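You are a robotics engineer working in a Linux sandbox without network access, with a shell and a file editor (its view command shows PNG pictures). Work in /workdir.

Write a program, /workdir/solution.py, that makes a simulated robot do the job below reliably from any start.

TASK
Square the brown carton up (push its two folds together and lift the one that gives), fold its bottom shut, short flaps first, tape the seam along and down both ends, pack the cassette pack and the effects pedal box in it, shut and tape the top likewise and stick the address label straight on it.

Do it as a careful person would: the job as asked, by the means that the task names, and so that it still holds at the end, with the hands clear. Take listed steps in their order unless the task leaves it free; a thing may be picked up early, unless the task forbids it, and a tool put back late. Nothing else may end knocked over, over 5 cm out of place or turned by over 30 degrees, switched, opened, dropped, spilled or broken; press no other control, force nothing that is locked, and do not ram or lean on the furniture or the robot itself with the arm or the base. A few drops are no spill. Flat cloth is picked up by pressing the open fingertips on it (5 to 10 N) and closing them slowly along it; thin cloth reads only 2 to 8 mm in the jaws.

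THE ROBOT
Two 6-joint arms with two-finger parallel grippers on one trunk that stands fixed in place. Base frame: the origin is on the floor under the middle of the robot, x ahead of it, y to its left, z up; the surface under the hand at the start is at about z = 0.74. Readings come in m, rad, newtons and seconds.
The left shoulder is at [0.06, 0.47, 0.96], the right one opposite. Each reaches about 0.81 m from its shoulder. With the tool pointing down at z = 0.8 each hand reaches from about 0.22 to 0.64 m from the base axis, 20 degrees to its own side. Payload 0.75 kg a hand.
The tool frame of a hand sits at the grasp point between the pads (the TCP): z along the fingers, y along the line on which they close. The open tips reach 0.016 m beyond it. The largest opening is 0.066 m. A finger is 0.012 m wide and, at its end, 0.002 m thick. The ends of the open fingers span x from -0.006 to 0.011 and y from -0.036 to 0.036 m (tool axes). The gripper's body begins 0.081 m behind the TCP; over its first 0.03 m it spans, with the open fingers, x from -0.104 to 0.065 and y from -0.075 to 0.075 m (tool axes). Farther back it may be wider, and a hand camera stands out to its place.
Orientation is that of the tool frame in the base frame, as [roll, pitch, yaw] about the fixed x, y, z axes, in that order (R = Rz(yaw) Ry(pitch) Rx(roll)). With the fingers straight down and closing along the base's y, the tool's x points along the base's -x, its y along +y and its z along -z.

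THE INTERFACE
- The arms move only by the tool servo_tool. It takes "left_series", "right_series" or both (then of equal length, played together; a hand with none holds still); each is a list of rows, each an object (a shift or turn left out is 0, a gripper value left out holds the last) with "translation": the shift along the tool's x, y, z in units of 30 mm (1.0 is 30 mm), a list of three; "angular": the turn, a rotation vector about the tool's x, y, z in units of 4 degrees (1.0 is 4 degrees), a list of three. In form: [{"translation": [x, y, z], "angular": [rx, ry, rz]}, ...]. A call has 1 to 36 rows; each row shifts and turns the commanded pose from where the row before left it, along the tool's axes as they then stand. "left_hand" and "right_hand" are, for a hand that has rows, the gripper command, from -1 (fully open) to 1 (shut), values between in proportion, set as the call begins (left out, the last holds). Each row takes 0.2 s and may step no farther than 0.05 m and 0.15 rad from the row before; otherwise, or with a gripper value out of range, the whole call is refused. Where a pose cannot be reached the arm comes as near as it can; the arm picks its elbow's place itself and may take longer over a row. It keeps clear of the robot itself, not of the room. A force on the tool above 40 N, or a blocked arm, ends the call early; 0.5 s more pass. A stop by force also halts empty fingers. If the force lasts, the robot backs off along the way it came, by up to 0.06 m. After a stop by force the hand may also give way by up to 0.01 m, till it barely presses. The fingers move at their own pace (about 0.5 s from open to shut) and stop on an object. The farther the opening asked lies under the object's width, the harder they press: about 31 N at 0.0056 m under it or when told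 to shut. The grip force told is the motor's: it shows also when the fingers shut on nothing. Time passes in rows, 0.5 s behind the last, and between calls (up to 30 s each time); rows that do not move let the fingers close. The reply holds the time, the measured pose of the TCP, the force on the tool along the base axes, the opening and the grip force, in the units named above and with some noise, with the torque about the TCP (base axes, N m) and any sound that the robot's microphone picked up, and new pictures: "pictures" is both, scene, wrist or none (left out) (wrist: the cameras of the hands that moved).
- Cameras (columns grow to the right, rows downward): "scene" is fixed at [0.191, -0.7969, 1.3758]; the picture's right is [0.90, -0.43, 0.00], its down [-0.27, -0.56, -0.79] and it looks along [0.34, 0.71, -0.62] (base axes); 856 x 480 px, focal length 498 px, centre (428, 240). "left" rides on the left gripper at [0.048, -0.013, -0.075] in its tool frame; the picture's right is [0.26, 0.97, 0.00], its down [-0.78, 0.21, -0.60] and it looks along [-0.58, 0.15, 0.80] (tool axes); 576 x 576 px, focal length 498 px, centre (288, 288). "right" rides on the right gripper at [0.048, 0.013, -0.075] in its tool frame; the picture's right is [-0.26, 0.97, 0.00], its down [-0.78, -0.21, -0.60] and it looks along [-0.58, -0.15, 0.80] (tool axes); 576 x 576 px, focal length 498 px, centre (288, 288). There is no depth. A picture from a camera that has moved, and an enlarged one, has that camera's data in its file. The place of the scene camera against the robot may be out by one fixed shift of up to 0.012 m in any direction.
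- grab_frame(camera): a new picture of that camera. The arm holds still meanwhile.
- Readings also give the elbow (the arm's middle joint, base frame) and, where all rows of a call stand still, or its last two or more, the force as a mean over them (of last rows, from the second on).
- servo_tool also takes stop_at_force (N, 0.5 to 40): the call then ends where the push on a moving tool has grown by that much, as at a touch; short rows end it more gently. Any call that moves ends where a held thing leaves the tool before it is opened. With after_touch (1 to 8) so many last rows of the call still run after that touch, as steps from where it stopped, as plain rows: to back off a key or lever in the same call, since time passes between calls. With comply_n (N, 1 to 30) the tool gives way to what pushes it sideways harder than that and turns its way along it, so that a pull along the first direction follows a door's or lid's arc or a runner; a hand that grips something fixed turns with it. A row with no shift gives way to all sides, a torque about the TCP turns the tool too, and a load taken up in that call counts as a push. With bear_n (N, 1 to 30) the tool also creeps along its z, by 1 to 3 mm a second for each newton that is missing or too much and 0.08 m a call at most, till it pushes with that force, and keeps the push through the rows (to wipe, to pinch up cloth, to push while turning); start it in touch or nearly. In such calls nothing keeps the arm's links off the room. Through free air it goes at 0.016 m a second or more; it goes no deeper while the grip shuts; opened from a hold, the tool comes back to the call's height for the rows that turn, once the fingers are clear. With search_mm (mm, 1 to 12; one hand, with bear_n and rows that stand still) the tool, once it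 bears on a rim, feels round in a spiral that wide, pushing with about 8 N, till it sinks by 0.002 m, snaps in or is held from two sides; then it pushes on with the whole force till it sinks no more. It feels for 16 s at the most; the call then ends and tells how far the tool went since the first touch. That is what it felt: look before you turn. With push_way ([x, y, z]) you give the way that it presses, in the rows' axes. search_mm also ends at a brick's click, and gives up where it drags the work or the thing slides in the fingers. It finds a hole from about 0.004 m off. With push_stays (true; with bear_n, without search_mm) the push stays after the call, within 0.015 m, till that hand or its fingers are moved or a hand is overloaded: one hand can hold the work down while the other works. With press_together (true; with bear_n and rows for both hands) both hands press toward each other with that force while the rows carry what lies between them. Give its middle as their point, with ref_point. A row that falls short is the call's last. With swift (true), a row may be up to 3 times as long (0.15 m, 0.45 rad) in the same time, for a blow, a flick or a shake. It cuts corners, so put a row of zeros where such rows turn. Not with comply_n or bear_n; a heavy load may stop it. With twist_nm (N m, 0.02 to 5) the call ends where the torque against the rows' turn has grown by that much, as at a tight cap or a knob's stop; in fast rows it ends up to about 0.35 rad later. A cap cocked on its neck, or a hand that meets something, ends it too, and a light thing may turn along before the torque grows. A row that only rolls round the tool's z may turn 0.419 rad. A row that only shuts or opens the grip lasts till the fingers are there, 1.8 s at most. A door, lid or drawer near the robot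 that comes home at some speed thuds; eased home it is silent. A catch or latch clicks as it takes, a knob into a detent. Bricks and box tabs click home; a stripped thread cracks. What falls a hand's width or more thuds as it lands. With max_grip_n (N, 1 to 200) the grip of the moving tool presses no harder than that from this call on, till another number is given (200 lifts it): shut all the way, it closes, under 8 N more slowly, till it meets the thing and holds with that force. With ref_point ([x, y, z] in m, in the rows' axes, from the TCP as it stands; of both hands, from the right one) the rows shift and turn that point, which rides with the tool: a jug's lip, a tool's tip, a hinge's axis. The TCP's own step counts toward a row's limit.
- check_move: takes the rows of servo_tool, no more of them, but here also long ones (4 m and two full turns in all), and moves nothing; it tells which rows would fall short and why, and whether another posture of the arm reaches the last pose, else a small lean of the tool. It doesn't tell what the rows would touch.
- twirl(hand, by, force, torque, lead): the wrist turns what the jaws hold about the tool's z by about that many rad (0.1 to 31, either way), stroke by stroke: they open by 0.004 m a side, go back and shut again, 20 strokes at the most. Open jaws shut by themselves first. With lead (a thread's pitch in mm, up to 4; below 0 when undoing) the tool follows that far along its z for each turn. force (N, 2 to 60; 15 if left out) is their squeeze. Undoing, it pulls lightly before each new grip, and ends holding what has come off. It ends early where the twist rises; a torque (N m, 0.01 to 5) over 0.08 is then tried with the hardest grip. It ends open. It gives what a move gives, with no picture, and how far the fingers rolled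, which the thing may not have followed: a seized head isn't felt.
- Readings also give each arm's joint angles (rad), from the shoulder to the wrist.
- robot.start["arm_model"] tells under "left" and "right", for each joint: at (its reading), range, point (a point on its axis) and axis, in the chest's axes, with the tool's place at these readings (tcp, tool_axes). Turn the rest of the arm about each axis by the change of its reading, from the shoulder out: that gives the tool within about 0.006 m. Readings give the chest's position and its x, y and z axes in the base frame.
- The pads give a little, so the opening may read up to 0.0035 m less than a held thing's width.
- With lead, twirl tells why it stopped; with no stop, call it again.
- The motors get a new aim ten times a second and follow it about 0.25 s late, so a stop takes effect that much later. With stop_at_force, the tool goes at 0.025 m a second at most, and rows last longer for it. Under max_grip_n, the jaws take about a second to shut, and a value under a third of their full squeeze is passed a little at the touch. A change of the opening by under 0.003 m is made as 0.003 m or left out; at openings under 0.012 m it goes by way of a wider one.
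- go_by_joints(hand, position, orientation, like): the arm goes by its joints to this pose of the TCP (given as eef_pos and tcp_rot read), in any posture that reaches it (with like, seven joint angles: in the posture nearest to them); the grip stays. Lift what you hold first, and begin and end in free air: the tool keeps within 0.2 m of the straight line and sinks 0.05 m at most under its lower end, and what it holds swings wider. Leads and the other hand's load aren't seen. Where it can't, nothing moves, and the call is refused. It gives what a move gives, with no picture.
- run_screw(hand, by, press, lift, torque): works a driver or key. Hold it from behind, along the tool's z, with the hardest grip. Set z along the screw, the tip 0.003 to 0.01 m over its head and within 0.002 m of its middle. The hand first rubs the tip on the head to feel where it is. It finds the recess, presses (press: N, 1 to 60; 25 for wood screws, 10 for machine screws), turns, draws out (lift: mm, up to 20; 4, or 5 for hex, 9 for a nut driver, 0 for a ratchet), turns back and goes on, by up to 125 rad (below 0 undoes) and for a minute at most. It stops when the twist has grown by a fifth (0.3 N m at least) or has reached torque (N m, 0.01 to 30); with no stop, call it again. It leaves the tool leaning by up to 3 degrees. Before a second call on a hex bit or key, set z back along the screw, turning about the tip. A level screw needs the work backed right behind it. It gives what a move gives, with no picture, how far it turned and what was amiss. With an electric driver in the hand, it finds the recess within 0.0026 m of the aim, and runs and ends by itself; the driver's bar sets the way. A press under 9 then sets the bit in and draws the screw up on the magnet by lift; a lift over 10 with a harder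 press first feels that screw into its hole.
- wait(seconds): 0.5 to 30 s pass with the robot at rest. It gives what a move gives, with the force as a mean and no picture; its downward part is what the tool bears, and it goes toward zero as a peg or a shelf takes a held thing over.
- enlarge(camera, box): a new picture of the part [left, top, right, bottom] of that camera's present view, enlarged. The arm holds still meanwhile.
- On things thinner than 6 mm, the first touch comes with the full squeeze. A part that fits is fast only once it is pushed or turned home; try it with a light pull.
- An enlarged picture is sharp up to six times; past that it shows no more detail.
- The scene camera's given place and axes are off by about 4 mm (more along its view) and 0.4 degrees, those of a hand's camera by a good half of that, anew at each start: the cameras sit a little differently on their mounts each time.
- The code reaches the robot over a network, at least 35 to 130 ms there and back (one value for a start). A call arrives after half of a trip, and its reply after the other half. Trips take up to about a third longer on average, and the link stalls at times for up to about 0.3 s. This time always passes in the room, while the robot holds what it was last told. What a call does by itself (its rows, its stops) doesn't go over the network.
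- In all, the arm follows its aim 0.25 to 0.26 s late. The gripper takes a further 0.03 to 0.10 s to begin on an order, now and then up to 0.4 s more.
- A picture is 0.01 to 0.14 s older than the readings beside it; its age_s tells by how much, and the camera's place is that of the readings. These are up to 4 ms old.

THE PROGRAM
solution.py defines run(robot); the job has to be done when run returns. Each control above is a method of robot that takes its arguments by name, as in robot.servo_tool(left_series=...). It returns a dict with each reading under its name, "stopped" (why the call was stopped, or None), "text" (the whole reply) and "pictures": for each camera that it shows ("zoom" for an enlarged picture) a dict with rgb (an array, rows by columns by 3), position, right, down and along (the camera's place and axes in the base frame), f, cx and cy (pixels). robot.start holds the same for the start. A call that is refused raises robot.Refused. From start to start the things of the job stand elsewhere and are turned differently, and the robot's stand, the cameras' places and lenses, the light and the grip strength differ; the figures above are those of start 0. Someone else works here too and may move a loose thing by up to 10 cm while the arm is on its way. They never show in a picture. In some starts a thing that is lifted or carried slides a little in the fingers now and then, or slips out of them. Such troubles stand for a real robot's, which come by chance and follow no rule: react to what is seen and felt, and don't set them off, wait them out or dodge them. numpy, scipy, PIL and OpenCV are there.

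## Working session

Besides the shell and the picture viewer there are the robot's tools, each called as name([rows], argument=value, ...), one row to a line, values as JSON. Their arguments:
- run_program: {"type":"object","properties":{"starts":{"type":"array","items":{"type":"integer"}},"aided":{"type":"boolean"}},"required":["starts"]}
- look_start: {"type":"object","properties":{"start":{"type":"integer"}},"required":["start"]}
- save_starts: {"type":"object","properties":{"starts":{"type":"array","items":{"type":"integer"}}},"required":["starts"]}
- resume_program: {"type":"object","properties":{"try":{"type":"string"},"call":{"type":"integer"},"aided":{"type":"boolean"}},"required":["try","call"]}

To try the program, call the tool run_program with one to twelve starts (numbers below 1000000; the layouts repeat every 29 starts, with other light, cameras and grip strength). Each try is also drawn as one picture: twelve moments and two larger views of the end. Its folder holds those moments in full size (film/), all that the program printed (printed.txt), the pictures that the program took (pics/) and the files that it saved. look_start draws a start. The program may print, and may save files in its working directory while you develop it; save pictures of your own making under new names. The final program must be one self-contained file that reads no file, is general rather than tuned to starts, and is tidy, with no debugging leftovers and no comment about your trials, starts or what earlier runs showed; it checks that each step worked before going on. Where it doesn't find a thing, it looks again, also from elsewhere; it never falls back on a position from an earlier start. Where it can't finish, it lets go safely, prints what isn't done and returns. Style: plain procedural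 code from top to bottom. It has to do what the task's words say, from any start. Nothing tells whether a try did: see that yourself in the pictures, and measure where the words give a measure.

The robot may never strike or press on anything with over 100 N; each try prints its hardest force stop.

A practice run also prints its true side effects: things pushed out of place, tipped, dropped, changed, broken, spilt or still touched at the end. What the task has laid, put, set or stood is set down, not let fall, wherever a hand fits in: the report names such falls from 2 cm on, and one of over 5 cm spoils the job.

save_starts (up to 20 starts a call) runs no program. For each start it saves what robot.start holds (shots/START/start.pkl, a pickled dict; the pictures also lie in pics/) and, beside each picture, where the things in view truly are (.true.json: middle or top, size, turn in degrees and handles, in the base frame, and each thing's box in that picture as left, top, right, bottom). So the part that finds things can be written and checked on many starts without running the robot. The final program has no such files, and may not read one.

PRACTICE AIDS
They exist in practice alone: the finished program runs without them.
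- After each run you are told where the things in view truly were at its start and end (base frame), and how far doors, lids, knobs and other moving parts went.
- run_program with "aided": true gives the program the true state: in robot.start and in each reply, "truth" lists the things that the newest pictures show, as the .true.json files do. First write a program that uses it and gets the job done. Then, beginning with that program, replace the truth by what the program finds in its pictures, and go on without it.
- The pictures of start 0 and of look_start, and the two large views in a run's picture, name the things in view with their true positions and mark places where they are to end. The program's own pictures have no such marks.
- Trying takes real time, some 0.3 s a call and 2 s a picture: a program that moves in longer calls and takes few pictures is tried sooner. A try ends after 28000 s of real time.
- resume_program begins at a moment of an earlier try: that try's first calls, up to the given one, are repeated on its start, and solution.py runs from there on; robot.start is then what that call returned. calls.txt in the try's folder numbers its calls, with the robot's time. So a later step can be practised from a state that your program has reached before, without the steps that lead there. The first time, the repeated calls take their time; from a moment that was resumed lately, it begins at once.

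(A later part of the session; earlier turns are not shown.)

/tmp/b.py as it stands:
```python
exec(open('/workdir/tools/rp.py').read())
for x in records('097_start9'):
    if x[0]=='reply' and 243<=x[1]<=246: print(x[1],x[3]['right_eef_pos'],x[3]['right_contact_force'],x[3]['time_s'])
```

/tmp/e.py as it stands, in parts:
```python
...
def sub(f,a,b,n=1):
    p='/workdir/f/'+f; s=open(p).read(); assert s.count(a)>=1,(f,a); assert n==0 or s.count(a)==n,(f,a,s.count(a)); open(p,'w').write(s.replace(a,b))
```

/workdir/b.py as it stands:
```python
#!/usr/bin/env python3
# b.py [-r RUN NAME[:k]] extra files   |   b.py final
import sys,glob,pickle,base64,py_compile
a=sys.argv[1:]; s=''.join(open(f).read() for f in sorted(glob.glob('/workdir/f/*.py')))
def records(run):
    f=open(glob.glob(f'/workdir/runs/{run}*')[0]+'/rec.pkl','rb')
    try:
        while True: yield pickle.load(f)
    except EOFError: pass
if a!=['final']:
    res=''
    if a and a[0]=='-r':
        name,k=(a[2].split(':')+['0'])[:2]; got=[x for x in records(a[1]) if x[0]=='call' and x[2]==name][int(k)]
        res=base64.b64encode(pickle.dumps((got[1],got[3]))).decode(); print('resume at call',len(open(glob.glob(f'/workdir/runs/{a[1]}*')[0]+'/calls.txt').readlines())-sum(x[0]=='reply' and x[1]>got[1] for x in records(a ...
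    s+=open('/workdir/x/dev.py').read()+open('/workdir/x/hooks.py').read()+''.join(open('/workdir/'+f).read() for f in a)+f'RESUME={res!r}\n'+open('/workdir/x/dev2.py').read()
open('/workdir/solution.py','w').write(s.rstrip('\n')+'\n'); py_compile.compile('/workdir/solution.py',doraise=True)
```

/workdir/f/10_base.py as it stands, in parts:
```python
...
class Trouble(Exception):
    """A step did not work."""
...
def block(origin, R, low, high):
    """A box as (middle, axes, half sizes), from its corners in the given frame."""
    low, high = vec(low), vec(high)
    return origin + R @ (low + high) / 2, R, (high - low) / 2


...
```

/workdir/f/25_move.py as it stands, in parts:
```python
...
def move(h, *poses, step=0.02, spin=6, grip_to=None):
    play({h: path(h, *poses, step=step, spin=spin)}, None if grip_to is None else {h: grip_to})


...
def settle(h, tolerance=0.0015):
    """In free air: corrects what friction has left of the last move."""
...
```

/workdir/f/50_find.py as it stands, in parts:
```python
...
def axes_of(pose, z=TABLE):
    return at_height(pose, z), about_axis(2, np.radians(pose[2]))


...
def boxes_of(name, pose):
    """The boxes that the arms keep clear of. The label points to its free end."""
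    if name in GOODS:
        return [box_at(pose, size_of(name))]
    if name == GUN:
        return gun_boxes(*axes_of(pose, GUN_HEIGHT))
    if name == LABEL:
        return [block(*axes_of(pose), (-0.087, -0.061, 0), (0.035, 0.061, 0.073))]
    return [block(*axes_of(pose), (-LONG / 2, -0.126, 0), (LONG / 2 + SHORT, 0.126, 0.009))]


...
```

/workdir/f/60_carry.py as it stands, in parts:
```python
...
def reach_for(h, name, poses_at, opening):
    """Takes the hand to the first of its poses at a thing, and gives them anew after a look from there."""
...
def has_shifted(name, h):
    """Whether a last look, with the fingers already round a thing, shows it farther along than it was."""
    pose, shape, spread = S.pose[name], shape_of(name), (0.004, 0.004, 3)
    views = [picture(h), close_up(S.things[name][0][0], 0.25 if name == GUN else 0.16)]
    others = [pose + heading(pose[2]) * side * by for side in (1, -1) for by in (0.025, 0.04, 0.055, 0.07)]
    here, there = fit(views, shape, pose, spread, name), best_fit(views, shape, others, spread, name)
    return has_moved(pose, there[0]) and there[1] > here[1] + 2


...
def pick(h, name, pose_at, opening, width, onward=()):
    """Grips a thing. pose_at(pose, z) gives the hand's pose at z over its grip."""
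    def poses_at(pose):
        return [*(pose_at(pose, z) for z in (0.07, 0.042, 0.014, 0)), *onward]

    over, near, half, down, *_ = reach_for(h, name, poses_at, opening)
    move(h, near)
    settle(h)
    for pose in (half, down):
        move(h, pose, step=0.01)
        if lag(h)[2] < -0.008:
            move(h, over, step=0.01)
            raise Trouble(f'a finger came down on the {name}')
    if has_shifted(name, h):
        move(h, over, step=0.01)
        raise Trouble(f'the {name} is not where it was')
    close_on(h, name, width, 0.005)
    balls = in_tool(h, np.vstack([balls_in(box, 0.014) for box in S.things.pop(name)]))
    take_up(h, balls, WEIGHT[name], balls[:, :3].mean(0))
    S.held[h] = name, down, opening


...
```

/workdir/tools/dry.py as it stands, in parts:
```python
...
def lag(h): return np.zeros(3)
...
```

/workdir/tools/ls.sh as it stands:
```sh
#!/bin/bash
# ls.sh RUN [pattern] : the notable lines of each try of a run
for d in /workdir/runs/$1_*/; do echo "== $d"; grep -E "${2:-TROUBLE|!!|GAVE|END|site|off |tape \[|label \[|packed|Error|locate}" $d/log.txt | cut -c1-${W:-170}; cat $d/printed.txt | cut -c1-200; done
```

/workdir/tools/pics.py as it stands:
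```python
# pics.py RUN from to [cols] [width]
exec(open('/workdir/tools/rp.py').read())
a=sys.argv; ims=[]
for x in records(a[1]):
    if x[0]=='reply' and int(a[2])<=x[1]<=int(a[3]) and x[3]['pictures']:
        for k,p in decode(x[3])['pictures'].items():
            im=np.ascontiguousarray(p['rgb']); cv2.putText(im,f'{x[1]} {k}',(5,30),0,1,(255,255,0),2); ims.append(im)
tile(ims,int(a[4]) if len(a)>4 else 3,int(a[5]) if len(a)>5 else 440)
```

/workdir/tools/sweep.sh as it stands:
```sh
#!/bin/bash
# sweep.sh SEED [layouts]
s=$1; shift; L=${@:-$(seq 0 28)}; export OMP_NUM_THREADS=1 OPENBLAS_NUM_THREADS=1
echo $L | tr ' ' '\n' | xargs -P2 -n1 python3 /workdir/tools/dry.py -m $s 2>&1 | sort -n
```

run_program(starts=[100,40,31,102], aided=true)

```text
start 100: the program ran to its end; ended at 240 s after 190 calls; force stops 0; side effects: none; picture: runs/131_start100/film.png
truly, at the start (base frame, m): brown carton middle [0.345, -0.143, 0.742], turned -95.0 degrees; cassette pack middle [0.518, 0.017, 0.775], turned -8.0 degrees; brown carton inside top [0.301, -0.14, 0.818], turned -95.0 degrees; effects pedal box middle [0.327, 0.18, 0.764], turned -27.0 degrees; address label middle [0.47, 0.14, 0.815], turned -90.0 degrees; brown carton left wall middle [0.348, -0.113, 0.748], turned to 2.0 degrees (shut 90.0, open 0.0); brown carton left top flap middle [0.432, -0.12, 0.748], turned to 0.0 degrees (shut 90.0, open 0.0); brown carton front top flap middle [0.434, -0.151, 0.742], turned to 0.0 degrees (shut 90.0, open 0.0); brown carton back wall middle [0.333, -0.293, 0.751], turned to 178.0 degrees (shut 90.0, open 0.0); label feeder middle [0.496, 0.14, 0.777], turned -90.0 degrees; brown carton back top flap middle [0.421, -0.3, 0.751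], turned to 0.0 degrees (shut 90.0, open 0.0); brown carton left bottom flap middle [0.263, -0.106, 0.748], turned to 0.0 degrees (shut 90.0, open 0.0); brown carton front bottom flap middle [0.257, -0.136, 0.742], turned to 0.0 degrees (shut 90.0, open 0.0); brown carton back bottom flap middle [0.244, -0.286, 0.751], turned to 0.0 degrees (shut 90.0, open 0.0); carton leaflet middle [0.734, -0.23, 0.873], turned -90.0 degrees
truly, at the end (base frame, m): cassette pack middle [0.518, 0.017, 0.775], turned -8.0 degrees; brown carton inside top [0.301, -0.14, 0.818], turned -95.0 degrees; effects pedal box middle [0.358, 0.192, 0.764], turned -107.0 degrees; address label middle [0.47, 0.14, 0.815], turned -90.0 degrees; red tape gun middle [0.379, -0.586, 0.769], turned 10.0 degrees; label feeder middle [0.496, 0.14, 0.777], turned -90.0 degrees
truly, parts that move: brown carton left wall turns from 90 (shut) to 0 (open) degrees: 2 at the start, 2 to 2 on the way, 2 at the end; brown carton left top flap turns from 90 (shut) to 0 (open) degrees: 0 at the start, 0 to 0 on the way, 0 at the end; brown carton front top flap turns from 90 (shut) to 0 (open) degrees: 0 at the start, 0 to 0 on the way, 0 at the end; brown carton back wall turns from 90 (shut) to 0 (open) degrees: 178 at the start, 178 to 178 on the way, 178 at the end; brown carton back top flap turns from 90 (shut) to 0 (open) degrees: 0 at the start, 0 to 0 on the way, 0 at the end; brown carton left bottom flap turns from 90 (shut) to 0 (open) degrees: 0 at the start, 0 to 0 on the way, 0 at the end; brown carton front bottom flap turns from 90 (shut) to 0 (open) degrees: 0 at the start, 0 to 0 on the way, 0 at the end; brown carton back bottom flap turns from 90 (shut) to 0 (open) degrees: 0 at the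 start, 0 to 0 on the way, 0 at the end

start 40: the program ran to its end; ended at 322 s after 250 calls; force stops 0; side effects: none; picture: runs/131_start40/film.png
truly, at the start (base frame, m): brown carton middle [0.488, -0.128, 0.742], turned -95.0 degrees; cassette pack middle [0.454, 0.301, 0.775], turned -125.0 degrees; brown carton inside top [0.443, -0.125, 0.818], turned -95.0 degrees; effects pedal box middle [0.369, 0.112, 0.764], turned -106.0 degrees; address label middle [0.62, 0.24, 0.815], turned -90.0 degrees; brown carton left bottom flap middle [0.405, -0.092, 0.748], turned to 0.0 degrees (shut 90.0, open 0.0); brown carton front bottom flap middle [0.399, -0.121, 0.742], turned to 0.0 degrees (shut 90.0, open 0.0); brown carton back bottom flap middle [0.387, -0.271, 0.751], turned to 0.0 degrees (shut 90.0, open 0.0); brown carton left wall middle [0.49, -0.098, 0.748], turned to 2.0 degrees (shut 90.0, open 0.0); brown carton back wall middle [0.476, -0.278, 0.751], turned to 178.0 degrees (shut 90.0, open 0.0); brown carton left top flap middle [0.575, -0.105, 0.748], turned to 0.0 degrees (shut 90.0, open 0.0); brown carton front top flap middle [0.576, -0.135, 0.742], turned to 0.0 degrees (shut 90.0, open 0.0); brown carton back top flap middle [0.564, -0.285, 0.751], turned to 0.0 degrees (shut 90.0, open 0.0); label feeder middle [0.646, 0.24, 0.777], turned -90.0 degrees
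truly, at the end (base frame, m): cassette pack middle [0.5, 0.285, 0.775], turned -96.0 degrees; brown carton inside top [0.443, -0.125, 0.818], turned -95.0 degrees; effects pedal box middle [0.381, 0.157, 0.764], turned -126.0 degrees; address label middle [0.62, 0.24, 0.815], turned -90.0 degrees; red tape gun middle [0.529, -0.486, 0.769], turned 10.0 degrees; label feeder middle [0.646, 0.24, 0.777], turned -90.0 degrees
truly, parts that move: brown carton left bottom flap turns from 90 (shut) to 0 (open) degrees: 0 at the start, 0 to 0 on the way, 0 at the end; brown carton front bottom flap turns from 90 (shut) to 0 (open) degrees: 0 at the start, 0 to 0 on the way, 0 at the end; brown carton back bottom flap turns from 90 (shut) to 0 (open) degrees: 0 at the start, 0 to 0 on the way, 0 at the end; brown carton left wall turns from 90 (shut) to 0 (open) degrees: 2 at the start, 2 to 2 on the way, 2 at the end; brown carton back wall turns from 90 (shut) to 0 (open) degrees: 178 at the start, 178 to 178 on the way, 178 at the end; brown carton left top flap turns from 90 (shut) to 0 (open) degrees: 0 at the start, 0 to 0 on the way, 0 at the end; brown carton front top flap turns from 90 (shut) to 0 (open) degrees: 0 at the start, 0 to 0 on the way, 0 at the end; brown carton back top flap turns from 90 (shut) to 0 (open) degrees: 0 at the start, 0 to 0 on the way, 0 at the end

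start 31: the program ran to its end; ended at 268 s after 215 calls; force stops 0; side effects: none; picture: runs/131_start31/film.png
truly, at the start (base frame, m): brown carton middle [0.49, -0.055, 0.742], turned -90.0 degrees; cassette pack middle [0.506, 0.219, 0.775], turned -127.0 degrees; brown carton inside top [0.445, -0.055, 0.818], turned -90.0 degrees; effects pedal box middle [0.401, 0.102, 0.764], turned 19.0 degrees; address label middle [0.62, 0.24, 0.815], turned -90.0 degrees; brown carton left bottom flap middle [0.405, -0.025, 0.748], turned to 0.0 degrees (shut 90.0, open 0.0); brown carton front bottom flap middle [0.401, -0.055, 0.742], turned to 0.0 degrees (shut 90.0, open 0.0); brown carton back bottom flap middle [0.401, -0.205, 0.751], turned to 0.0 degrees (shut 90.0, open 0.0); brown carton left wall middle [0.49, -0.025, 0.748], turned to 2.0 degrees (shut 90.0, open 0.0); brown carton back wall middle [0.49, -0.205, 0.751], turned to 178.0 degrees (shut 90.0, open 0.0); label feeder middle [0.646, 0.24, 0.777], turned -90.0 degrees; brown carton left top flap middle [0.575, -0.025, 0.748], turned to 0.0 degrees (shut 90.0, open 0.0); brown carton front top flap middle [0.579, -0.055, 0.742], turned to 0.0 degrees (shut 90.0, open 0.0); brown carton back top flap middle [0.579, -0.205, 0.751], turned to 0.0 degrees (shut 90.0, open 0.0)
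truly, at the end (base frame, m): cassette pack middle [0.506, 0.219, 0.775], turned -127.0 degrees; brown carton inside top [0.445, -0.055, 0.818], turned -90.0 degrees; effects pedal box middle [0.365, 0.146, 0.764], turned 91.0 degrees; address label middle [0.62, 0.24, 0.815], turned -90.0 degrees; label feeder middle [0.646, 0.24, 0.777], turned -90.0 degrees; brown carton left wall middle [0.49, -0.025, 0.748], turned to 2.0 degrees (shut 90.0, open 0.0); brown carton left top flap middle [0.575, -0.025, 0.748], turned to 0.0 degrees (shut 90.0, open 0.0); brown carton left bottom flap middle [0.405, -0.025, 0.748], turned to 0.0 degrees (shut 90.0, open 0.0); brown carton front top flap middle [0.579, -0.055, 0.742], turned to 0.0 degrees (shut 90.0, open 0.0); brown carton front bottom flap middle [0.401, -0.055, 0.742], turned to 0.0 degrees (shut 90.0, open 0.0); red tape gun middle [0.529, -0.486, 0.769], turned 10.0 degrees; brown carton back wall middle [0.49, -0.205, 0.751], turned to 178.0 degrees (shut 90.0, open 0.0); brown carton back top flap middle [0.579, -0.205, 0.751], turned to 0.0 degrees (shut 90.0, open 0.0)
truly, parts that move: brown carton left bottom flap turns from 90 (shut) to 0 (open) degrees: 0 at the start, 0 to 0 on the way, 0 at the end; brown carton front bottom flap turns from 90 (shut) to 0 (open) degrees: 0 at the start, 0 to 0 on the way, 0 at the end; brown carton back bottom flap turns from 90 (shut) to 0 (open) degrees: 0 at the start, 0 to 0 on the way, 0 at the end; brown carton left wall turns from 90 (shut) to 0 (open) degrees: 2 at the start, 2 to 2 on the way, 2 at the end; brown carton back wall turns from 90 (shut) to 0 (open) degrees: 178 at the start, 178 to 178 on the way, 178 at the end; brown carton left top flap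 turns from 90 (shut) to 0 (open) degrees: 0 at the start, 0 to 0 on the way, 0 at the end; brown carton front top flap turns from 90 (shut) to 0 (open) degrees: 0 at the start, 0 to 0 on the way, 0 at the end; brown carton back top flap turns from 90 (shut) to 0 (open) degrees: 0 at the start, 0 to 0 on the way, 0 at the end

start 102: the program ran to its end; ended at 263 s after 205 calls; force stops 0; side effects: none; picture: runs/131_start102/film.png
truly, at the start (base frame, m): cassette pack middle [0.422, 0.132, 0.775], turned 36.0 degrees; brown carton inside top [0.441, -0.111, 0.818], turned -107.0 degrees; effects pedal box middle [0.573, 0.079, 0.764], turned 13.0 degrees; address label middle [0.58, 0.199, 0.815], turned -76.0 degrees; brown carton back bottom flap middle [0.355, -0.242, 0.751], turned to 0.0 degrees (shut 90.0, open 0.0); brown carton back wall middle [0.439, -0.268, 0.751], turned to 178.0 degrees (shut 90.0, open 0.0); brown carton back top flap middle [0.524, -0.294, 0.751], turned to 0.0 degrees (shut 90.0, open 0.0); brown carton front bottom flap middle [0.399, -0.098, 0.742], turned to 0.0 degrees (shut 90.0, open 0.0); brown carton left bottom flap middle [0.412, -0.071, 0.748], turned to 0.0 degrees (shut 90.0, open 0.0); brown carton left wall middle [0.493, -0.096, 0.748], turned to 2.0 degrees (shut 90.0, open 0.0); brown carton front top flap middle [0.569, -0.151, 0.742], turned to 0.0 degrees (shut 90.0, open 0.0); brown carton left top flap middle [0.574, -0.121, 0.748], turned to 0.0 degrees (shut 90.0, open 0.0); label feeder middle [0.605, 0.205, 0.777], turned -76.0 degrees; red tape gun middle [0.552, -0.525, 0.769], turned 32.0 degrees
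truly, at the end (base frame, m): 
truly, parts that move: brown carton back bottom flap turns from 90 (shut) to 0 (open) degrees: 0 at the start, 0 to 0 on the way, 0 at the end; brown carton back wall turns from 90 (shut) to 0 (open) degrees: 178 at the start, 178 to 178 on the way, 178 at the end; brown carton back top flap turns from 90 (shut) to 0 (open) degrees: 0 at the start, 0 to 0 on the way, 0 at the end; brown carton front bottom flap turns from 90 (shut) to 0 (open) degrees: 0 at the start, 0 to 0 on the way, 0 at the end; brown carton left bottom flap turns from 90 (shut) to 0 (open) degrees: 0 at the start, 0 to 0 on the way, 0 at the end; brown carton left wall turns from 90 (shut) to 0 (open) degrees: 2 at the start, 2 to 2 on the way, 2 at the end; brown carton front top flap turns from 90 (shut) to 0 (open) degrees: 0 at the start, 0 to 0 on the way, 0 at the end; brown carton left top flap turns from 90 (shut) to 0 (open) degrees: 0 at the start, 0 to 0 on the way, 0 at the end
```

```bash
cd /workdir; tools/ls.sh 131 "fallen [ce]|RESULT|cannot|again|shifted|TROUBLE|!!|GAVE|END|see [ce][af][sf]|place|Error|line"
```

```text
== /workdir/runs/131_start100/
[128]       see effects  [  0.329   0.179 -26.779] err [ 1.9 -0.9  0.2] q0.39
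[134]       shifted eff False there [-0.018  0.01   0.333] 7.8 here 13.9
[148]       see effects  [ 0.363  0.195 59.912] err [  2.6  -0.3 -45.1] q0.45
[152]  > find_fallen effects pedal box
[155]       fallen effects pedal box True [ 0.363  0.195 59.624] truth [0.36, 0.195, 0.792] -75.0 90
[157]       place eff None 30 [ 0.363  0.195 72.827]
[162]       see effects  [ 0.363  0.194 60.283] err [  3.2  -0.5 -44.7] q0.51
[168]       shifted eff False there [0.022 0.043 0.298] 6.5 here 9.5
[181]       see effects  [ 0.362  0.192 72.581] err [ 3.5 -0.2 -0.4] q0.43
[183] RESULT effects pedal box [ 0.362  0.192 72.581] [0.358, 0.192, 0.764] -107.0 0
[183] cannot upend cassette pack
[185]  > find_fallen cassette pack
[187]       fallen cassette pack False [ 0.522  0.018 -9.09 ] truth [0.518, 0.017, 0.775] -8.0 0
[190] RESULT cassette pack [ 0.522  0.018 -9.09 ] [0.518, 0.017, 0.775] -8.0 0
[190] END cpu 44
== /workdir/runs/131_start102/
[132] cannot upend effects pedal box
[134]  > find_fallen effects pedal box
[136]       fallen effects pedal box False [ 0.572  0.079 13.402] truth [0.573, 0.079, 0.764] 13.0 0
[139] RESULT effects pedal box [ 0.572  0.079 13.402] [0.573, 0.079, 0.764] 13.0 0
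[144]       see cassette [ 0.421  0.132 36.314] err [-1.1 -0.2  0.3] q0.43
[152]       shifted cas False there [0.015 0.011 2.405] 5.8 here 10.6
[168]       see cassette [ 0.431  0.138 77.713] err [ -1.    0.9 -61.3] q0.55
[173]  > find_fallen cassette pack
[176]       fallen cassette pack True [ 0.431  0.137 77.347] truth [0.432, 0.137, 0.796] -41.0 90
[178]       place cas None 30 [ 0.432  0.137 39.676]
[183]       see cassette [ 0.432  0.138 77.825] err [ -0.5   0.6 -61.2] q0.45
[189]       shifted cas False there [0.005 0.016 0.323] 8.3 here 18.7
[202]       see cassette [ 0.43   0.136 39.324] err [-0.8 -0.2  0.3] q0.51
[205] RESULT cassette pack [ 0.43   0.136 39.324] [0.431, 0.136, 0.775] 39.0 180
[205] END cpu 45
== /workdir/runs/131_start31/
[141]       see effects  [   0.403    0.104 -161.334] err [ 1.8  1.6 -0.3] q0.36
[148]       shifted eff False there [-0.017 -0.009  2.029] 5.9 here 8.9
[164]       see effects  [  0.356   0.148 -92.568] err [ 4.   1.  78.4] q0.42
[169]  > find_fallen effects pedal box
[172]       fallen effects pedal box True [  0.355   0.146 -91.887] truth [0.352, 0.147, 0.792] -171.0 90
[174]       place eff None 30 [ 0.368  0.147 90.801]
[179]       see effects  [  0.355   0.147 -91.163] err [ 2.6  0.3 79.8] q0.39
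[186]       shifted eff False there [-0.007 -0.049  1.863] 6.4 here 17.0
[202]       see effects  [  0.367   0.148 -89.077] err [ 1.7  2.2 -0.1] q0.46
[205] RESULT effects pedal box [  0.367   0.148 -89.077] [0.365, 0.146, 0.764] 91.0 180
[210]       see cassette [   0.509    0.218 -127.058] err [ 2.8 -0.7 -0.1] q0.34
[215]  TROUBLE a finger came down on the cassette pack ['pick:1971']
[215] GAVE UP a finger came down on the cassette pack
[215] END cpu 44
== /workdir/runs/131_start40/
[127]       see effects  [ 0.371  0.114 73.923] err [ 1.8  2.  -0.1] q0.50
[136]       shifted eff False there [ 0.001  0.021 -4.041] 4.3 here 3.7
[149]       see effects  [ 0.357  0.152 78.27 ] err [ 1.1 -1.6 46.3] q0.49
[154]  > find_fallen effects pedal box
[157]       fallen effects pedal box True [ 0.357  0.154 78.747] truth [0.356, 0.154, 0.792] -148.0 90
[159]       place eff None 29 [ 0.384  0.159 54.286]
[163]       see effects  [ 0.357  0.152 78.706] err [ 0.6 -1.9 46.7] q0.44
[169]       shifted eff False there [ 0.009  0.046 -1.108] 7.8 here 13.2
[184]       see effects  [ 0.383  0.156 55.011] err [ 1.7 -1.1  1. ] q0.45
[187] RESULT effects pedal box [ 0.383  0.156 55.011] [0.381, 0.157, 0.764] -126.0 180
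[192]       see cassette [   0.456    0.3   -124.423] err [ 1.6 -1.2  0.6] q0.47
[198]       shifted cas False there [0.013 0.019 5.678] 7.2 here 9.4
[214]       see cassette [   0.499    0.281 -118.357] err [ 0.6 -2.1 86.6] q0.42
[218]  > find_fallen cassette pack
[221]       fallen cassette pack True [   0.5      0.283 -117.98 ] truth [0.498, 0.283, 0.796] 155.0 90
[223]       place cas None 30 [ 0.5    0.283 83.696]
[228]       see cassette [   0.499    0.281 -118.708] err [ 1.  -1.9 86.3] q0.42
[234]       shifted cas False there [ 0.009  0.017 -1.852] 9.5 here 19.6
[247]       see cassette [  0.5     0.284 -95.985] err [ 0.2 -1.   0. ] q0.49
[250] RESULT cassette pack [  0.5     0.284 -95.985] [0.5, 0.285, 0.775] -96.0 0
[250] END cpu 48
```

```bash
cd /workdir; awk -F'[][]' '$2>=205 && $2<=216' runs/131_start31/verbose.txt | cut -c1-170; grep -h -E "^\[[0-9]+\] +pick [0-9]+ " runs/1[23][0-9]_*/verbose.txt | sed -E 's/.*lag \[ *([^ ]+) +([^ ]+) +([^ ]+) *\].*/\3/' | sort -n | awk '{a[NR]=$1} END{print NR; for(i=1;i<=14;i++)printf "%s ",a[i]; print ""}'; python3 tools/pics.py 131_start31 208 216 2 600
```

```text
[205] RESULT effects pedal box [  0.367   0.148 -89.077] [0.365, 0.146, 0.764] 91.0 180
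[205] > pick left cassette pack 0.066 0.0525
[206]     approach 538 l [0.397 0.47  1.041] lag [ 0.1 -0.2  0.3] F [0. 0. 0.] [ 5. -0.  2.] w 65.8
[208]  > look_again cassette pack left
[210]       see cassette [   0.509    0.218 -127.058] err [ 2.8 -0.7 -0.1] q0.34
[211]     pick 1965 l [0.514 0.226 0.837] lag [0.4 0.4 0. ] F [0. 0. 0.] [ 0. -1.  2.] w 65.8
[212]     settle 465 l [0.514 0.226 0.836] lag [0.8 0.3 0.5] F [0. 0. 0.] [-0.  0.  2.] w 65.8
[213]     pick 1968 l [0.514 0.225 0.81 ] lag [ 0.3  0.8 -0.8] F [0. 0. 0.] [2. 0. 2.] w 65.8
[214]     pick 1968 l [0.515 0.225 0.804] lag [-0.2  1.3 -9.1] F [0. 0. 0.] [-9.  5. 12.] w 64.5
[215]     pick 1970 l [0.514 0.225 0.864] lag [0.9 1.  1.1] F [0. 0. 0.] [-0. -0. -3.] w 65.8
[215]  TROUBLE a finger came down on the cassette pack ['pick:1971']
[215] GAVE UP a finger came down on the cassette pack
[215] END cpu 44
500
-20.4 -17.8 -9.4 -9.1 -6.8 -4.7 -4.3 -4. -3.6 -3.6 -3.6 -3.6 -3.6 -3.4 
```

View /workdir/view/a.png

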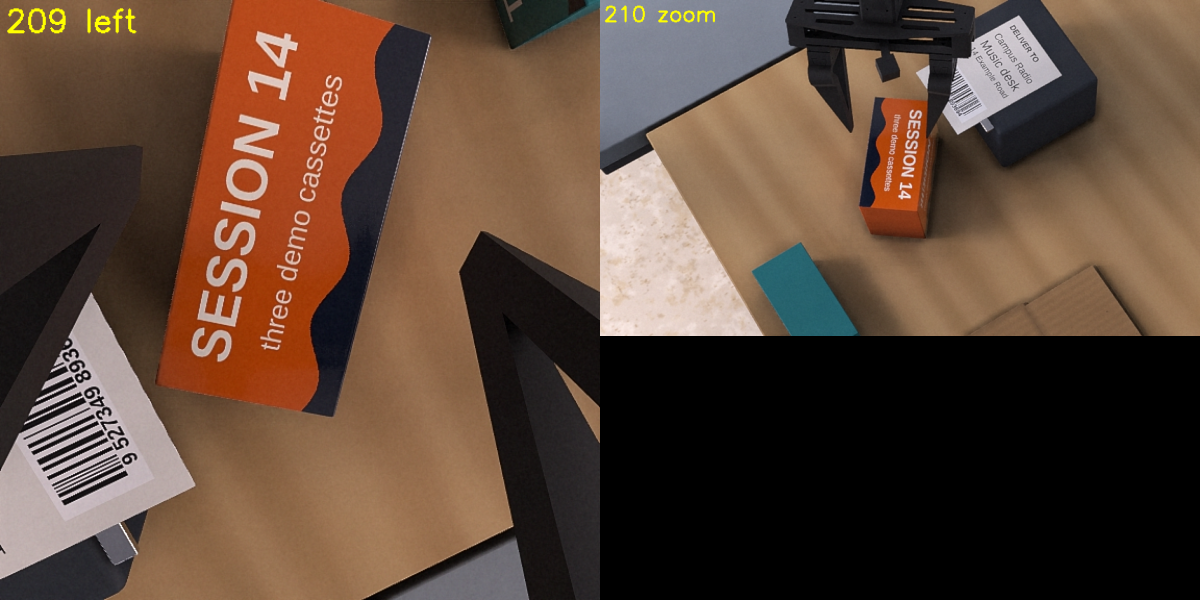

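```bash
cd /workdir; grep -E "finger came down" runs/1[0-3][0-9]_*/log.txt | cut -c1-150; cat > /tmp/ed.py <<'EOF'
exec(open('/workdir/tools/e.py').read())
sub('50_find.py','''        return [block(*axes_of(pose), (-0.087, -0.061, 0), (0.035, 0.061, 0.073))]
''','''        return [block(*axes_of(pose), (-0.087, -0.061, 0), (0.035, 0.061, 0.073)),
                block(*axes_of(pose), (0.035, -0.038, 0.072), (0.057, 0.038, 0.074))]
''')
sub('60_carry.py','''    """Whether a last look, with the fingers already round a thing, shows it farther along than it was."""''','''    """Whether a last look, with the fingers already round a thing, seems to show it farther along than it was."""''')
sub('60_carry.py','there[1] > here[1] + 2','there[1] > here[1]')
sub('60_carry.py','''    over, near, half, down, *_ = reach_for(h, name, poses_at, opening)
    move(h, near)
    settle(h)
    for pose in (half, down):
        move(h, pose, step=0.01)
        if lag(h)[2] < -0.008:
            move(h, over, step=0.01)
            raise Trouble(f'a finger came down on the {name}')
    if has_shifted(name, h):
        move(h, over, step=0.01)
        raise Trouble(f'the {name} is not where it was')
''','''    for looked_twice in (False, True):
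        over, near, half, down, *_ = reach_for(h, name, poses_at, opening)
        move(h, near)
        settle(h)
        for pose in (half, down):
            move(h, pose, step=0.01)
            if lag(h)[2] < -0.008:
                move(h, over, step=0.01)
                raise Trouble(f'a finger met something at the {name}')
        if looked_twice or not has_shifted(name, h):
            break
        move(h, over, step=0.01)
''')
EOF
python3 /tmp/ed.py; ./b.py; (time tools/sweep.sh 0) 2>&1 | cut -c1-250
```

```text
runs/119_start32/log.txt:[527]    TROUBLE a finger came down on the cassette pack ['pick:1902']
runs/123_start46/log.txt:[367]      TROUBLE a finger came down on the tape gun ['pick:1910']
runs/126_start52/log.txt:[531]    TROUBLE a finger came down on the cassette pack ['pick:1921']
runs/127_start53/log.txt:[688]    TROUBLE a finger came down on the cassette pack ['pick:1922']
runs/131_start31/log.txt:[215]  TROUBLE a finger came down on the cassette pack ['pick:1971']
runs/131_start31/log.txt:[215] GAVE UP a finger came down on the cassette pack
                                                          ~~~~~^^^^^^^^
                                                          ~~~~~^^^^^^^^
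                                                          ~~~~~^^^^^^^^
                                                          ~~~~~^^^^^^^^
                                                          ~~~~~^^^^^^^^
                                                          ~~~~~^^^^^^^^
                                                          ~~~~~^^^^^^^^
                                                          ~~~~~^^^^^^^^
                                                          ~~~~~^^^^^^^^
                                                          ~~~~~^^^^^^^^
                                                          ~~~~~^^^^^^^^
                                                          ~~~~~^^^^^^^^
                                                          ~~~~~^^^^^^^^
                                                          ~~~~~^^^^^^^^
                                                          ~~~~~^^^^^^^^
                                                          ~~~~~^^^^^^^^
                                                          ~~~~~^^^^^^^^
                                                          ~~~~~^^^^^^^^
                                                          ~~~~~^^^^^^^^
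                                                          ~~~~~^^^^^^^^
                                                          ~~~~~^^^^^^^^
                                                          ~~~~~^^^^^^^^
                                                          ~~~~~^^^^^^^^
                                                          ~~~~~^^^^^^^^
                                                          ~~~~~^^^^^^^^
                                                          ~~~~~^^^^^^^^
                                                          ~~~~~^^^^^^^^
                                                          ~~~~~^^^^^^^^
                                                          ~~~~~^^^^^^^^
                 ~~~~^^^^^^^^^^^^^^^^^^^^^^^^^^^^^^^^^^^^^^^^^^^^^^^^^^^^^^^^^^^^^^^^^^^^
                 ~~~~^^^^^^^^^^^^^^^^^^^^^^^^^^^^^^^^^^^^^^^^^^^^^^^^^^^^^^^^^^^^^^^^^^^^
                 ~~~~^^^^^^^^^^^^^^^^^^^^^^^^^^^^^^^^^^^^^^^^^^^^^^^^^^^^^^^^^^^^^^^^^^^^
                 ~~~~^^^^^^^^^^^^^^^^^^^^^^^^^^^^^^^^^^^^^^^^^^^^^^^^^^^^^^^^^^^^^^^^^^^^
                 ~~~~^^^^^^^^^^^^^^^^^^^^^^^^^^^^^^^^^^^^^^^^^^^^^^^^^^^^^^^^^^^^^^^^^^^^
                 ~~~~^^^^^^^^^^^^^^^^^^^^^^^^^^^^^^^^^^^^^^^^^^^^^^^^^^^^^^^^^^^^^^^^^^^^
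                 ~~~~^^^^^^^^^^^^^^^^^^^^^^^^^^^^^^^^^^^^^^^^^^^^^^^^^^^^^^^^^^^^^^^^^^^^
                 ~~~~^^^^^^^^^^^^^^^^^^^^^^^^^^^^^^^^^^^^^^^^^^^^^^^^^^^^^^^^^^^^^^^^^^^^
                 ~~~~^^^^^^^^^^^^^^^^^^^^^^^^^^^^^^^^^^^^^^^^^^^^^^^^^^^^^^^^^^^^^^^^^^^^
                 ~~~~^^^^^^^^^^^^^^^^^^^^^^^^^^^^^^^^^^^^^^^^^^^^^^^^^^^^^^^^^^^^^^^^^^^^
                 ~~~~^^^^^^^^^^^^^^^^^^^^^^^^^^^^^^^^^^^^^^^^^^^^^^^^^^^^^^^^^^^^^^^^^^^^
                 ~~~~^^^^^^^^^^^^^^^^^^^^^^^^^^^^^^^^^^^^^^^^^^^^^^^^^^^^^^^^^^^^^^^^^^^^
                 ~~~~^^^^^^^^^^^^^^^^^^^^^^^^^^^^^^^^^^^^^^^^^^^^^^^^^^^^^^^^^^^^^^^^^^^^
                 ~~~~^^^^^^^^^^^^^^^^^^^^^^^^^^^^^^^^^^^^^^^^^^^^^^^^^^^^^^^^^^^^^^^^^^^^
                 ~~~~^^^^^^^^^^^^^^^^^^^^^^^^^^^^^^^^^^^^^^^^^^^^^^^^^^^^^^^^^^^^^^^^^^^^
                 ~~~~^^^^^^^^^^^^^^^^^^^^^^^^^^^^^^^^^^^^^^^^^^^^^^^^^^^^^^^^^^^^^^^^^^^^
                 ~~~~^^^^^^^^^^^^^^^^^^^^^^^^^^^^^^^^^^^^^^^^^^^^^^^^^^^^^^^^^^^^^^^^^^^^
                 ~~~~^^^^^^^^^^^^^^^^^^^^^^^^^^^^^^^^^^^^^^^^^^^^^^^^^^^^^^^^^^^^^^^^^^^^
                 ~~~~^^^^^^^^^^^^^^^^^^^^^^^^^^^^^^^^^^^^^^^^^^^^^^^^^^^^^^^^^^^^^^^^^^^^
                 ~~~~^^^^^^^^^^^^^^^^^^^^^^^^^^^^^^^^^^^^^^^^^^^^^^^^^^^^^^^^^^^^^^^^^^^^
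                 ~~~~^^^^^^^^^^^^^^^^^^^^^^^^^^^^^^^^^^^^^^^^^^^^^^^^^^^^^^^^^^^^^^^^^^^^
                 ~~~~^^^^^^^^^^^^^^^^^^^^^^^^^^^^^^^^^^^^^^^^^^^^^^^^^^^^^^^^^^^^^^^^^^^^
                 ~~~~^^^^^^^^^^^^^^^^^^^^^^^^^^^^^^^^^^^^^^^^^^^^^^^^^^^^^^^^^^^^^^^^^^^^
                 ~~~~^^^^^^^^^^^^^^^^^^^^^^^^^^^^^^^^^^^^^^^^^^^^^^^^^^^^^^^^^^^^^^^^^^^^
                 ~~~~^^^^^^^^^^^^^^^^^^^^^^^^^^^^^^^^^^^^^^^^^^^^^^^^^^^^^^^^^^^^^^^^^^^^
                 ~~~~^^^^^^^^^^^^^^^^^^^^^^^^^^^^^^^^^^^^^^^^^^^^^^^^^^^^^^^^^^^^^^^^^^^^
                 ~~~~^^^^^^^^^^^^^^^^^^^^^^^^^^^^^^^^^^^^^^^^^^^^^^^^^^^^^^^^^^^^^^^^^^^^
                 ~~~~^^^^^^^^^^^^^^^^^^^^^^^^^^^^^^^^^^^^^^^^^^^^^^^^^^^^^^^^^^^^^^^^^^^^
                 ~~~~^^^^^^^^^^^^^^^^^^^^^^^^^^^^^^^^^^^^^^^^^^^^^^^^^^^^^^^^^^^^^^^^^^^^
    for k in TN: note(k,lpose(n,k)+(rng.normal(0,1,3)*vec(0.002,0.002,1) if seed else 0))
    for k in TN: note(k,lpose(n,k)+(rng.normal(0,1,3)*vec(0.002,0.002,1) if seed else 0))
    for k in TN: note(k,lpose(n,k)+(rng.normal(0,1,3)*vec(0.002,0.002,1) if seed else 0))
    for k in TN: note(k,lpose(n,k)+(rng.normal(0,1,3)*vec(0.002,0.002,1) if seed else 0))
    for k in TN: note(k,lpose(n,k)+(rng.normal(0,1,3)*vec(0.002,0.002,1) if seed else 0))
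    for k in TN: note(k,lpose(n,k)+(rng.normal(0,1,3)*vec(0.002,0.002,1) if seed else 0))
    for k in TN: note(k,lpose(n,k)+(rng.normal(0,1,3)*vec(0.002,0.002,1) if seed else 0))
    for k in TN: note(k,lpose(n,k)+(rng.normal(0,1,3)*vec(0.002,0.002,1) if seed else 0))
    for k in TN: note(k,lpose(n,k)+(rng.normal(0,1,3)*vec(0.002,0.002,1) if seed else 0))
    for k in TN: note(k,lpose(n,k)+(rng.normal(0,1,3)*vec(0.002,0.002,1) if seed else 0))
    for k in TN: note(k,lpose(n,k)+(rng.normal(0,1,3)*vec(0.002,0.002,1) if seed else 0))
    for k in TN: note(k,lpose(n,k)+(rng.normal(0,1,3)*vec(0.002,0.002,1) if seed else 0))
    for k in TN: note(k,lpose(n,k)+(rng.normal(0,1,3)*vec(0.002,0.002,1) if seed else 0))
    for k in TN: note(k,lpose(n,k)+(rng.normal(0,1,3)*vec(0.002,0.002,1) if seed else 0))
    for k in TN: note(k,lpose(n,k)+(rng.normal(0,1,3)*vec(0.002,0.002,1) if seed else 0))
    for k in TN: note(k,lpose(n,k)+(rng.normal(0,1,3)*vec(0.002,0.002,1) if seed else 0))
    for k in TN: note(k,lpose(n,k)+(rng.normal(0,1,3)*vec(0.002,0.002,1) if seed else 0))
    for k in TN: note(k,lpose(n,k)+(rng.normal(0,1,3)*vec(0.002,0.002,1) if seed else 0))
    for k in TN: note(k,lpose(n,k)+(rng.normal(0,1,3)*vec(0.002,0.002,1) if seed else 0))
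    for k in TN: note(k,lpose(n,k)+(rng.normal(0,1,3)*vec(0.002,0.002,1) if seed else 0))
    for k in TN: note(k,lpose(n,k)+(rng.normal(0,1,3)*vec(0.002,0.002,1) if seed else 0))
    for k in TN: note(k,lpose(n,k)+(rng.normal(0,1,3)*vec(0.002,0.002,1) if seed else 0))
    for k in TN: note(k,lpose(n,k)+(rng.normal(0,1,3)*vec(0.002,0.002,1) if seed else 0))
    for k in TN: note(k,lpose(n,k)+(rng.normal(0,1,3)*vec(0.002,0.002,1) if seed else 0))
    for k in TN: note(k,lpose(n,k)+(rng.normal(0,1,3)*vec(0.002,0.002,1) if seed else 0))
    for k in TN: note(k,lpose(n,k)+(rng.normal(0,1,3)*vec(0.002,0.002,1) if seed else 0))
    for k in TN: note(k,lpose(n,k)+(rng.normal(0,1,3)*vec(0.002,0.002,1) if seed else 0))
    for k in TN: note(k,lpose(n,k)+(rng.normal(0,1,3)*vec(0.002,0.002,1) if seed else 0))
    for k in TN: note(k,lpose(n,k)+(rng.normal(0,1,3)*vec(0.002,0.002,1) if seed else 0))
    t=time.time(); OUT.clear(); LOG.clear(); CUR.clear(); setup(n,seed); REC.clear(); run(S.robot)
    t=time.time(); OUT.clear(); LOG.clear(); CUR.clear(); setup(n,seed); REC.clear(); run(S.robot)
    t=time.time(); OUT.clear(); LOG.clear(); CUR.clear(); setup(n,seed); REC.clear(); run(S.robot)
    t=time.time(); OUT.clear(); LOG.clear(); CUR.clear(); setup(n,seed); REC.clear(); run(S.robot)
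    t=time.time(); OUT.clear(); LOG.clear(); CUR.clear(); setup(n,seed); REC.clear(); run(S.robot)
    t=time.time(); OUT.clear(); LOG.clear(); CUR.clear(); setup(n,seed); REC.clear(); run(S.robot)
    t=time.time(); OUT.clear(); LOG.clear(); CUR.clear(); setup(n,seed); REC.clear(); run(S.robot)
    t=time.time(); OUT.clear(); LOG.clear(); CUR.clear(); setup(n,seed); REC.clear(); run(S.robot)
    t=time.time(); OUT.clear(); LOG.clear(); CUR.clear(); setup(n,seed); REC.clear(); run(S.robot)
    t=time.time(); OUT.clear(); LOG.clear(); CUR.clear(); setup(n,seed); REC.clear(); run(S.robot)
    t=time.time(); OUT.clear(); LOG.clear(); CUR.clear(); setup(n,seed); REC.clear(); run(S.robot)
    t=time.time(); OUT.clear(); LOG.clear(); CUR.clear(); setup(n,seed); REC.clear(); run(S.robot)
    t=time.time(); OUT.clear(); LOG.clear(); CUR.clear(); setup(n,seed); REC.clear(); run(S.robot)
    t=time.time(); OUT.clear(); LOG.clear(); CUR.clear(); setup(n,seed); REC.clear(); run(S.robot)
    t=time.time(); OUT.clear(); LOG.clear(); CUR.clear(); setup(n,seed); REC.clear(); run(S.robot)
    t=time.time(); OUT.clear(); LOG.clear(); CUR.clear(); setup(n,seed); REC.clear(); run(S.robot)
    t=time.time(); OUT.clear(); LOG.clear(); CUR.clear(); setup(n,seed); REC.clear(); run(S.robot)
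    t=time.time(); OUT.clear(); LOG.clear(); CUR.clear(); setup(n,seed); REC.clear(); run(S.robot)
    t=time.time(); OUT.clear(); LOG.clear(); CUR.clear(); setup(n,seed); REC.clear(); run(S.robot)
    t=time.time(); OUT.clear(); LOG.clear(); CUR.clear(); setup(n,seed); REC.clear(); run(S.robot)
    t=time.time(); OUT.clear(); LOG.clear(); CUR.clear(); setup(n,seed); REC.clear(); run(S.robot)
    t=time.time(); OUT.clear(); LOG.clear(); CUR.clear(); setup(n,seed); REC.clear(); run(S.robot)
    t=time.time(); OUT.clear(); LOG.clear(); CUR.clear(); setup(n,seed); REC.clear(); run(S.robot)
    t=time.time(); OUT.clear(); LOG.clear(); CUR.clear(); setup(n,seed); REC.clear(); run(S.robot)
    t=time.time(); OUT.clear(); LOG.clear(); CUR.clear(); setup(n,seed); REC.clear(); run(S.robot)
    t=time.time(); OUT.clear(); LOG.clear(); CUR.clear(); setup(n,seed); REC.clear(); run(S.robot)
    t=time.time(); OUT.clear(); LOG.clear(); CUR.clear(); setup(n,seed); REC.clear(); run(S.robot)
    t=time.time(); OUT.clear(); LOG.clear(); CUR.clear(); setup(n,seed); REC.clear(); run(S.robot)
    t=time.time(); OUT.clear(); LOG.clear(); CUR.clear(); setup(n,seed); REC.clear(); run(S.robot)
  File "/workdir/tools/dry.py", line 56, in setup
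  File "/workdir/tools/dry.py", line 56, in setup
  File "/workdir/tools/dry.py", line 56, in setup
  File "/workdir/tools/dry.py", line 56, in setup
  File "/workdir/tools/dry.py", line 56, in setup
  File "/workdir/tools/dry.py", line 56, in setup
  File "/workdir/tools/dry.py", line 56, in setup
  File "/workdir/tools/dry.py", line 56, in setup
  File "/workdir/tools/dry.py", line 56, in setup
  File "/workdir/tools/dry.py", line 56, in setup
  File "/workdir/tools/dry.py", line 56, in setup
  File "/workdir/tools/dry.py", line 56, in setup
  File "/workdir/tools/dry.py", line 56, in setup
  File "/workdir/tools/dry.py", line 56, in setup
  File "/workdir/tools/dry.py", line 56, in setup
  File "/workdir/tools/dry.py", line 56, in setup
  File "/workdir/tools/dry.py", line 56, in setup
  File "/workdir/tools/dry.py", line 56, in setup
  File "/workdir/tools/dry.py", line 56, in setup
  File "/workdir/tools/dry.py", line 56, in setup
  File "/workdir/tools/dry.py", line 56, in setup
  File "/workdir/tools/dry.py", line 56, in setup
  File "/workdir/tools/dry.py", line 56, in setup
  File "/workdir/tools/dry.py", line 56, in setup
  File "/workdir/tools/dry.py", line 56, in setup
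  File "/workdir/tools/dry.py", line 56, in setup
  File "/workdir/tools/dry.py", line 56, in setup
  File "/workdir/tools/dry.py", line 56, in setup
  File "/workdir/tools/dry.py", line 56, in setup
  File "/workdir/tools/dry.py", line 73, in <module>
  File "/workdir/tools/dry.py", line 73, in <module>
  File "/workdir/tools/dry.py", line 73, in <module>
  File "/workdir/tools/dry.py", line 73, in <module>
  File "/workdir/tools/dry.py", line 73, in <module>
  File "/workdir/tools/dry.py", line 73, in <module>
  File "/workdir/tools/dry.py", line 73, in <module>
  File "/workdir/tools/dry.py", line 73, in <module>
  File "/workdir/tools/dry.py", line 73, in <module>
  File "/workdir/tools/dry.py", line 73, in <module>
  File "/workdir/tools/dry.py", line 73, in <module>
  File "/workdir/tools/dry.py", line 73, in <module>
  File "/workdir/tools/dry.py", line 73, in <module>
  File "/workdir/tools/dry.py", line 73, in <module>
  File "/workdir/tools/dry.py", line 73, in <module>
  File "/workdir/tools/dry.py", line 73, in <module>
  File "/workdir/tools/dry.py", line 73, in <module>
  File "/workdir/tools/dry.py", line 73, in <module>
  File "/workdir/tools/dry.py", line 73, in <module>
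  File "/workdir/tools/dry.py", line 73, in <module>
  File "/workdir/tools/dry.py", line 73, in <module>
  File "/workdir/tools/dry.py", line 73, in <module>
  File "/workdir/tools/dry.py", line 73, in <module>
  File "/workdir/tools/dry.py", line 73, in <module>
  File "/workdir/tools/dry.py", line 73, in <module>
  File "/workdir/tools/dry.py", line 73, in <module>
  File "/workdir/tools/dry.py", line 73, in <module>
  File "/workdir/tools/dry.py", line 73, in <module>
  File "/workdir/tools/dry.py", line 73, in <module>
  File "<string>", line 1014, in size_of
  File "<string>", line 1014, in size_of
  File "<string>", line 1014, in size_of
  File "<string>", line 1014, in size_of
  File "<string>", line 1014, in size_of
  File "<string>", line 1014, in size_of
  File "<string>", line 1014, in size_of
  File "<string>", line 1014, in size_of
  File "<string>", line 1014, in size_of
  File "<string>", line 1014, in size_of
  File "<string>", line 1014, in size_of
  File "<string>", line 1014, in size_of
  File "<string>", line 1014, in size_of
  File "<string>", line 1014, in size_of
  File "<string>", line 1014, in size_of
  File "<string>", line 1014, in size_of
  File "<string>", line 1014, in size_of
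  File "<string>", line 1014, in size_of
  File "<string>", line 1014, in size_of
  File "<string>", line 1014, in size_of
  File "<string>", line 1014, in size_of
  File "<string>", line 1014, in size_of
  File "<string>", line 1014, in size_of
  File "<string>", line 1014, in size_of
  File "<string>", line 1014, in size_of
  File "<string>", line 1014, in size_of
  File "<string>", line 1014, in size_of
  File "<string>", line 1014, in size_of
  File "<string>", line 1014, in size_of
  File "<string>", line 1024, in boxes_of
  File "<string>", line 1024, in boxes_of
  File "<string>", line 1024, in boxes_of
  File "<string>", line 1024, in boxes_of
  File "<string>", line 1024, in boxes_of
  File "<string>", line 1024, in boxes_of
  File "<string>", line 1024, in boxes_of
  File "<string>", line 1024, in boxes_of
  File "<string>", line 1024, in boxes_of
  File "<string>", line 1024, in boxes_of
  File "<string>", line 1024, in boxes_of
  File "<string>", line 1024, in boxes_of
  File "<string>", line 1024, in boxes_of
  File "<string>", line 1024, in boxes_of
  File "<string>", line 1024, in boxes_of
  File "<string>", line 1024, in boxes_of
  File "<string>", line 1024, in boxes_of
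  File "<string>", line 1024, in boxes_of
  File "<string>", line 1024, in boxes_of
  File "<string>", line 1024, in boxes_of
  File "<string>", line 1024, in boxes_of
  File "<string>", line 1024, in boxes_of
  File "<string>", line 1024, in boxes_of
  File "<string>", line 1024, in boxes_of
  File "<string>", line 1024, in boxes_of
  File "<string>", line 1024, in boxes_of
  File "<string>", line 1024, in boxes_of
  File "<string>", line 1024, in boxes_of
  File "<string>", line 1024, in boxes_of
  File "<string>", line 1180, in note
  File "<string>", line 1180, in note
  File "<string>", line 1180, in note
  File "<string>", line 1180, in note
  File "<string>", line 1180, in note
  File "<string>", line 1180, in note
  File "<string>", line 1180, in note
  File "<string>", line 1180, in note
  File "<string>", line 1180, in note
  File "<string>", line 1180, in note
  File "<string>", line 1180, in note
  File "<string>", line 1180, in note
  File "<string>", line 1180, in note
  File "<string>", line 1180, in note
  File "<string>", line 1180, in note
  File "<string>", line 1180, in note
  File "<string>", line 1180, in note
  File "<string>", line 1180, in note
  File "<string>", line 1180, in note
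  File "<string>", line 1180, in note
  File "<string>", line 1180, in note
  File "<string>", line 1180, in note
  File "<string>", line 1180, in note
  File "<string>", line 1180, in note
  File "<string>", line 1180, in note
  File "<string>", line 1180, in note
  File "<string>", line 1180, in note
  File "<string>", line 1180, in note
  File "<string>", line 1180, in note
AttributeError: 'types.SimpleNamespace' object has no attribute 'on_end'
AttributeError: 'types.SimpleNamespace' object has no attribute 'on_end'
AttributeError: 'types.SimpleNamespace' object has no attribute 'on_end'
AttributeError: 'types.SimpleNamespace' object has no attribute 'on_end'
AttributeError: 'types.SimpleNamespace' object has no attribute 'on_end'
AttributeError: 'types.SimpleNamespace' object has no attribute 'on_end'
AttributeError: 'types.SimpleNamespace' object has no attribute 'on_end'
AttributeError: 'types.SimpleNamespace' object has no attribute 'on_end'
AttributeError: 'types.SimpleNamespace' object has no attribute 'on_end'
AttributeError: 'types.SimpleNamespace' object has no attribute 'on_end'
AttributeError: 'types.SimpleNamespace' object has no attribute 'on_end'
AttributeError: 'types.SimpleNamespace' object has no attribute 'on_end'
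AttributeError: 'types.SimpleNamespace' object has no attribute 'on_end'
AttributeError: 'types.SimpleNamespace' object has no attribute 'on_end'
AttributeError: 'types.SimpleNamespace' object has no attribute 'on_end'
AttributeError: 'types.SimpleNamespace' object has no attribute 'on_end'
AttributeError: 'types.SimpleNamespace' object has no attribute 'on_end'
AttributeError: 'types.SimpleNamespace' object has no attribute 'on_end'
AttributeError: 'types.SimpleNamespace' object has no attribute 'on_end'
AttributeError: 'types.SimpleNamespace' object has no attribute 'on_end'
AttributeError: 'types.SimpleNamespace' object has no attribute 'on_end'
AttributeError: 'types.SimpleNamespace' object has no attribute 'on_end'
AttributeError: 'types.SimpleNamespace' object has no attribute 'on_end'
AttributeError: 'types.SimpleNamespace' object has no attribute 'on_end'
AttributeError: 'types.SimpleNamespace' object has no attribute 'on_end'
AttributeError: 'types.SimpleNamespace' object has no attribute 'on_end'
AttributeError: 'types.SimpleNamespace' object has no attribute 'on_end'
AttributeError: 'types.SimpleNamespace' object has no attribute 'on_end'
AttributeError: 'types.SimpleNamespace' object has no attribute 'on_end'
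Traceback (most recent call last):
Traceback (most recent call last):
Traceback (most recent call last):
Traceback (most recent call last):
Traceback (most recent call last):
Traceback (most recent call last):
Traceback (most recent call last):
Traceback (most recent call last):
Traceback (most recent call last):
Traceback (most recent call last):
Traceback (most recent call last):
Traceback (most recent call last):
Traceback (most recent call last):
Traceback (most recent call last):
Traceback (most recent call last):
Traceback (most recent call last):
Traceback (most recent call last):
Traceback (most recent call last):
Traceback (most recent call last):
Traceback (most recent call last):
Traceback (most recent call last):
Traceback (most recent call last):
Traceback (most recent call last):
Traceback (most recent call last):
Traceback (most recent call last):
Traceback (most recent call last):
Traceback (most recent call last):
Traceback (most recent call last):
Traceback (most recent call last):

real	0m17.790s
user	0m27.481s
sys	0m3.063s
```

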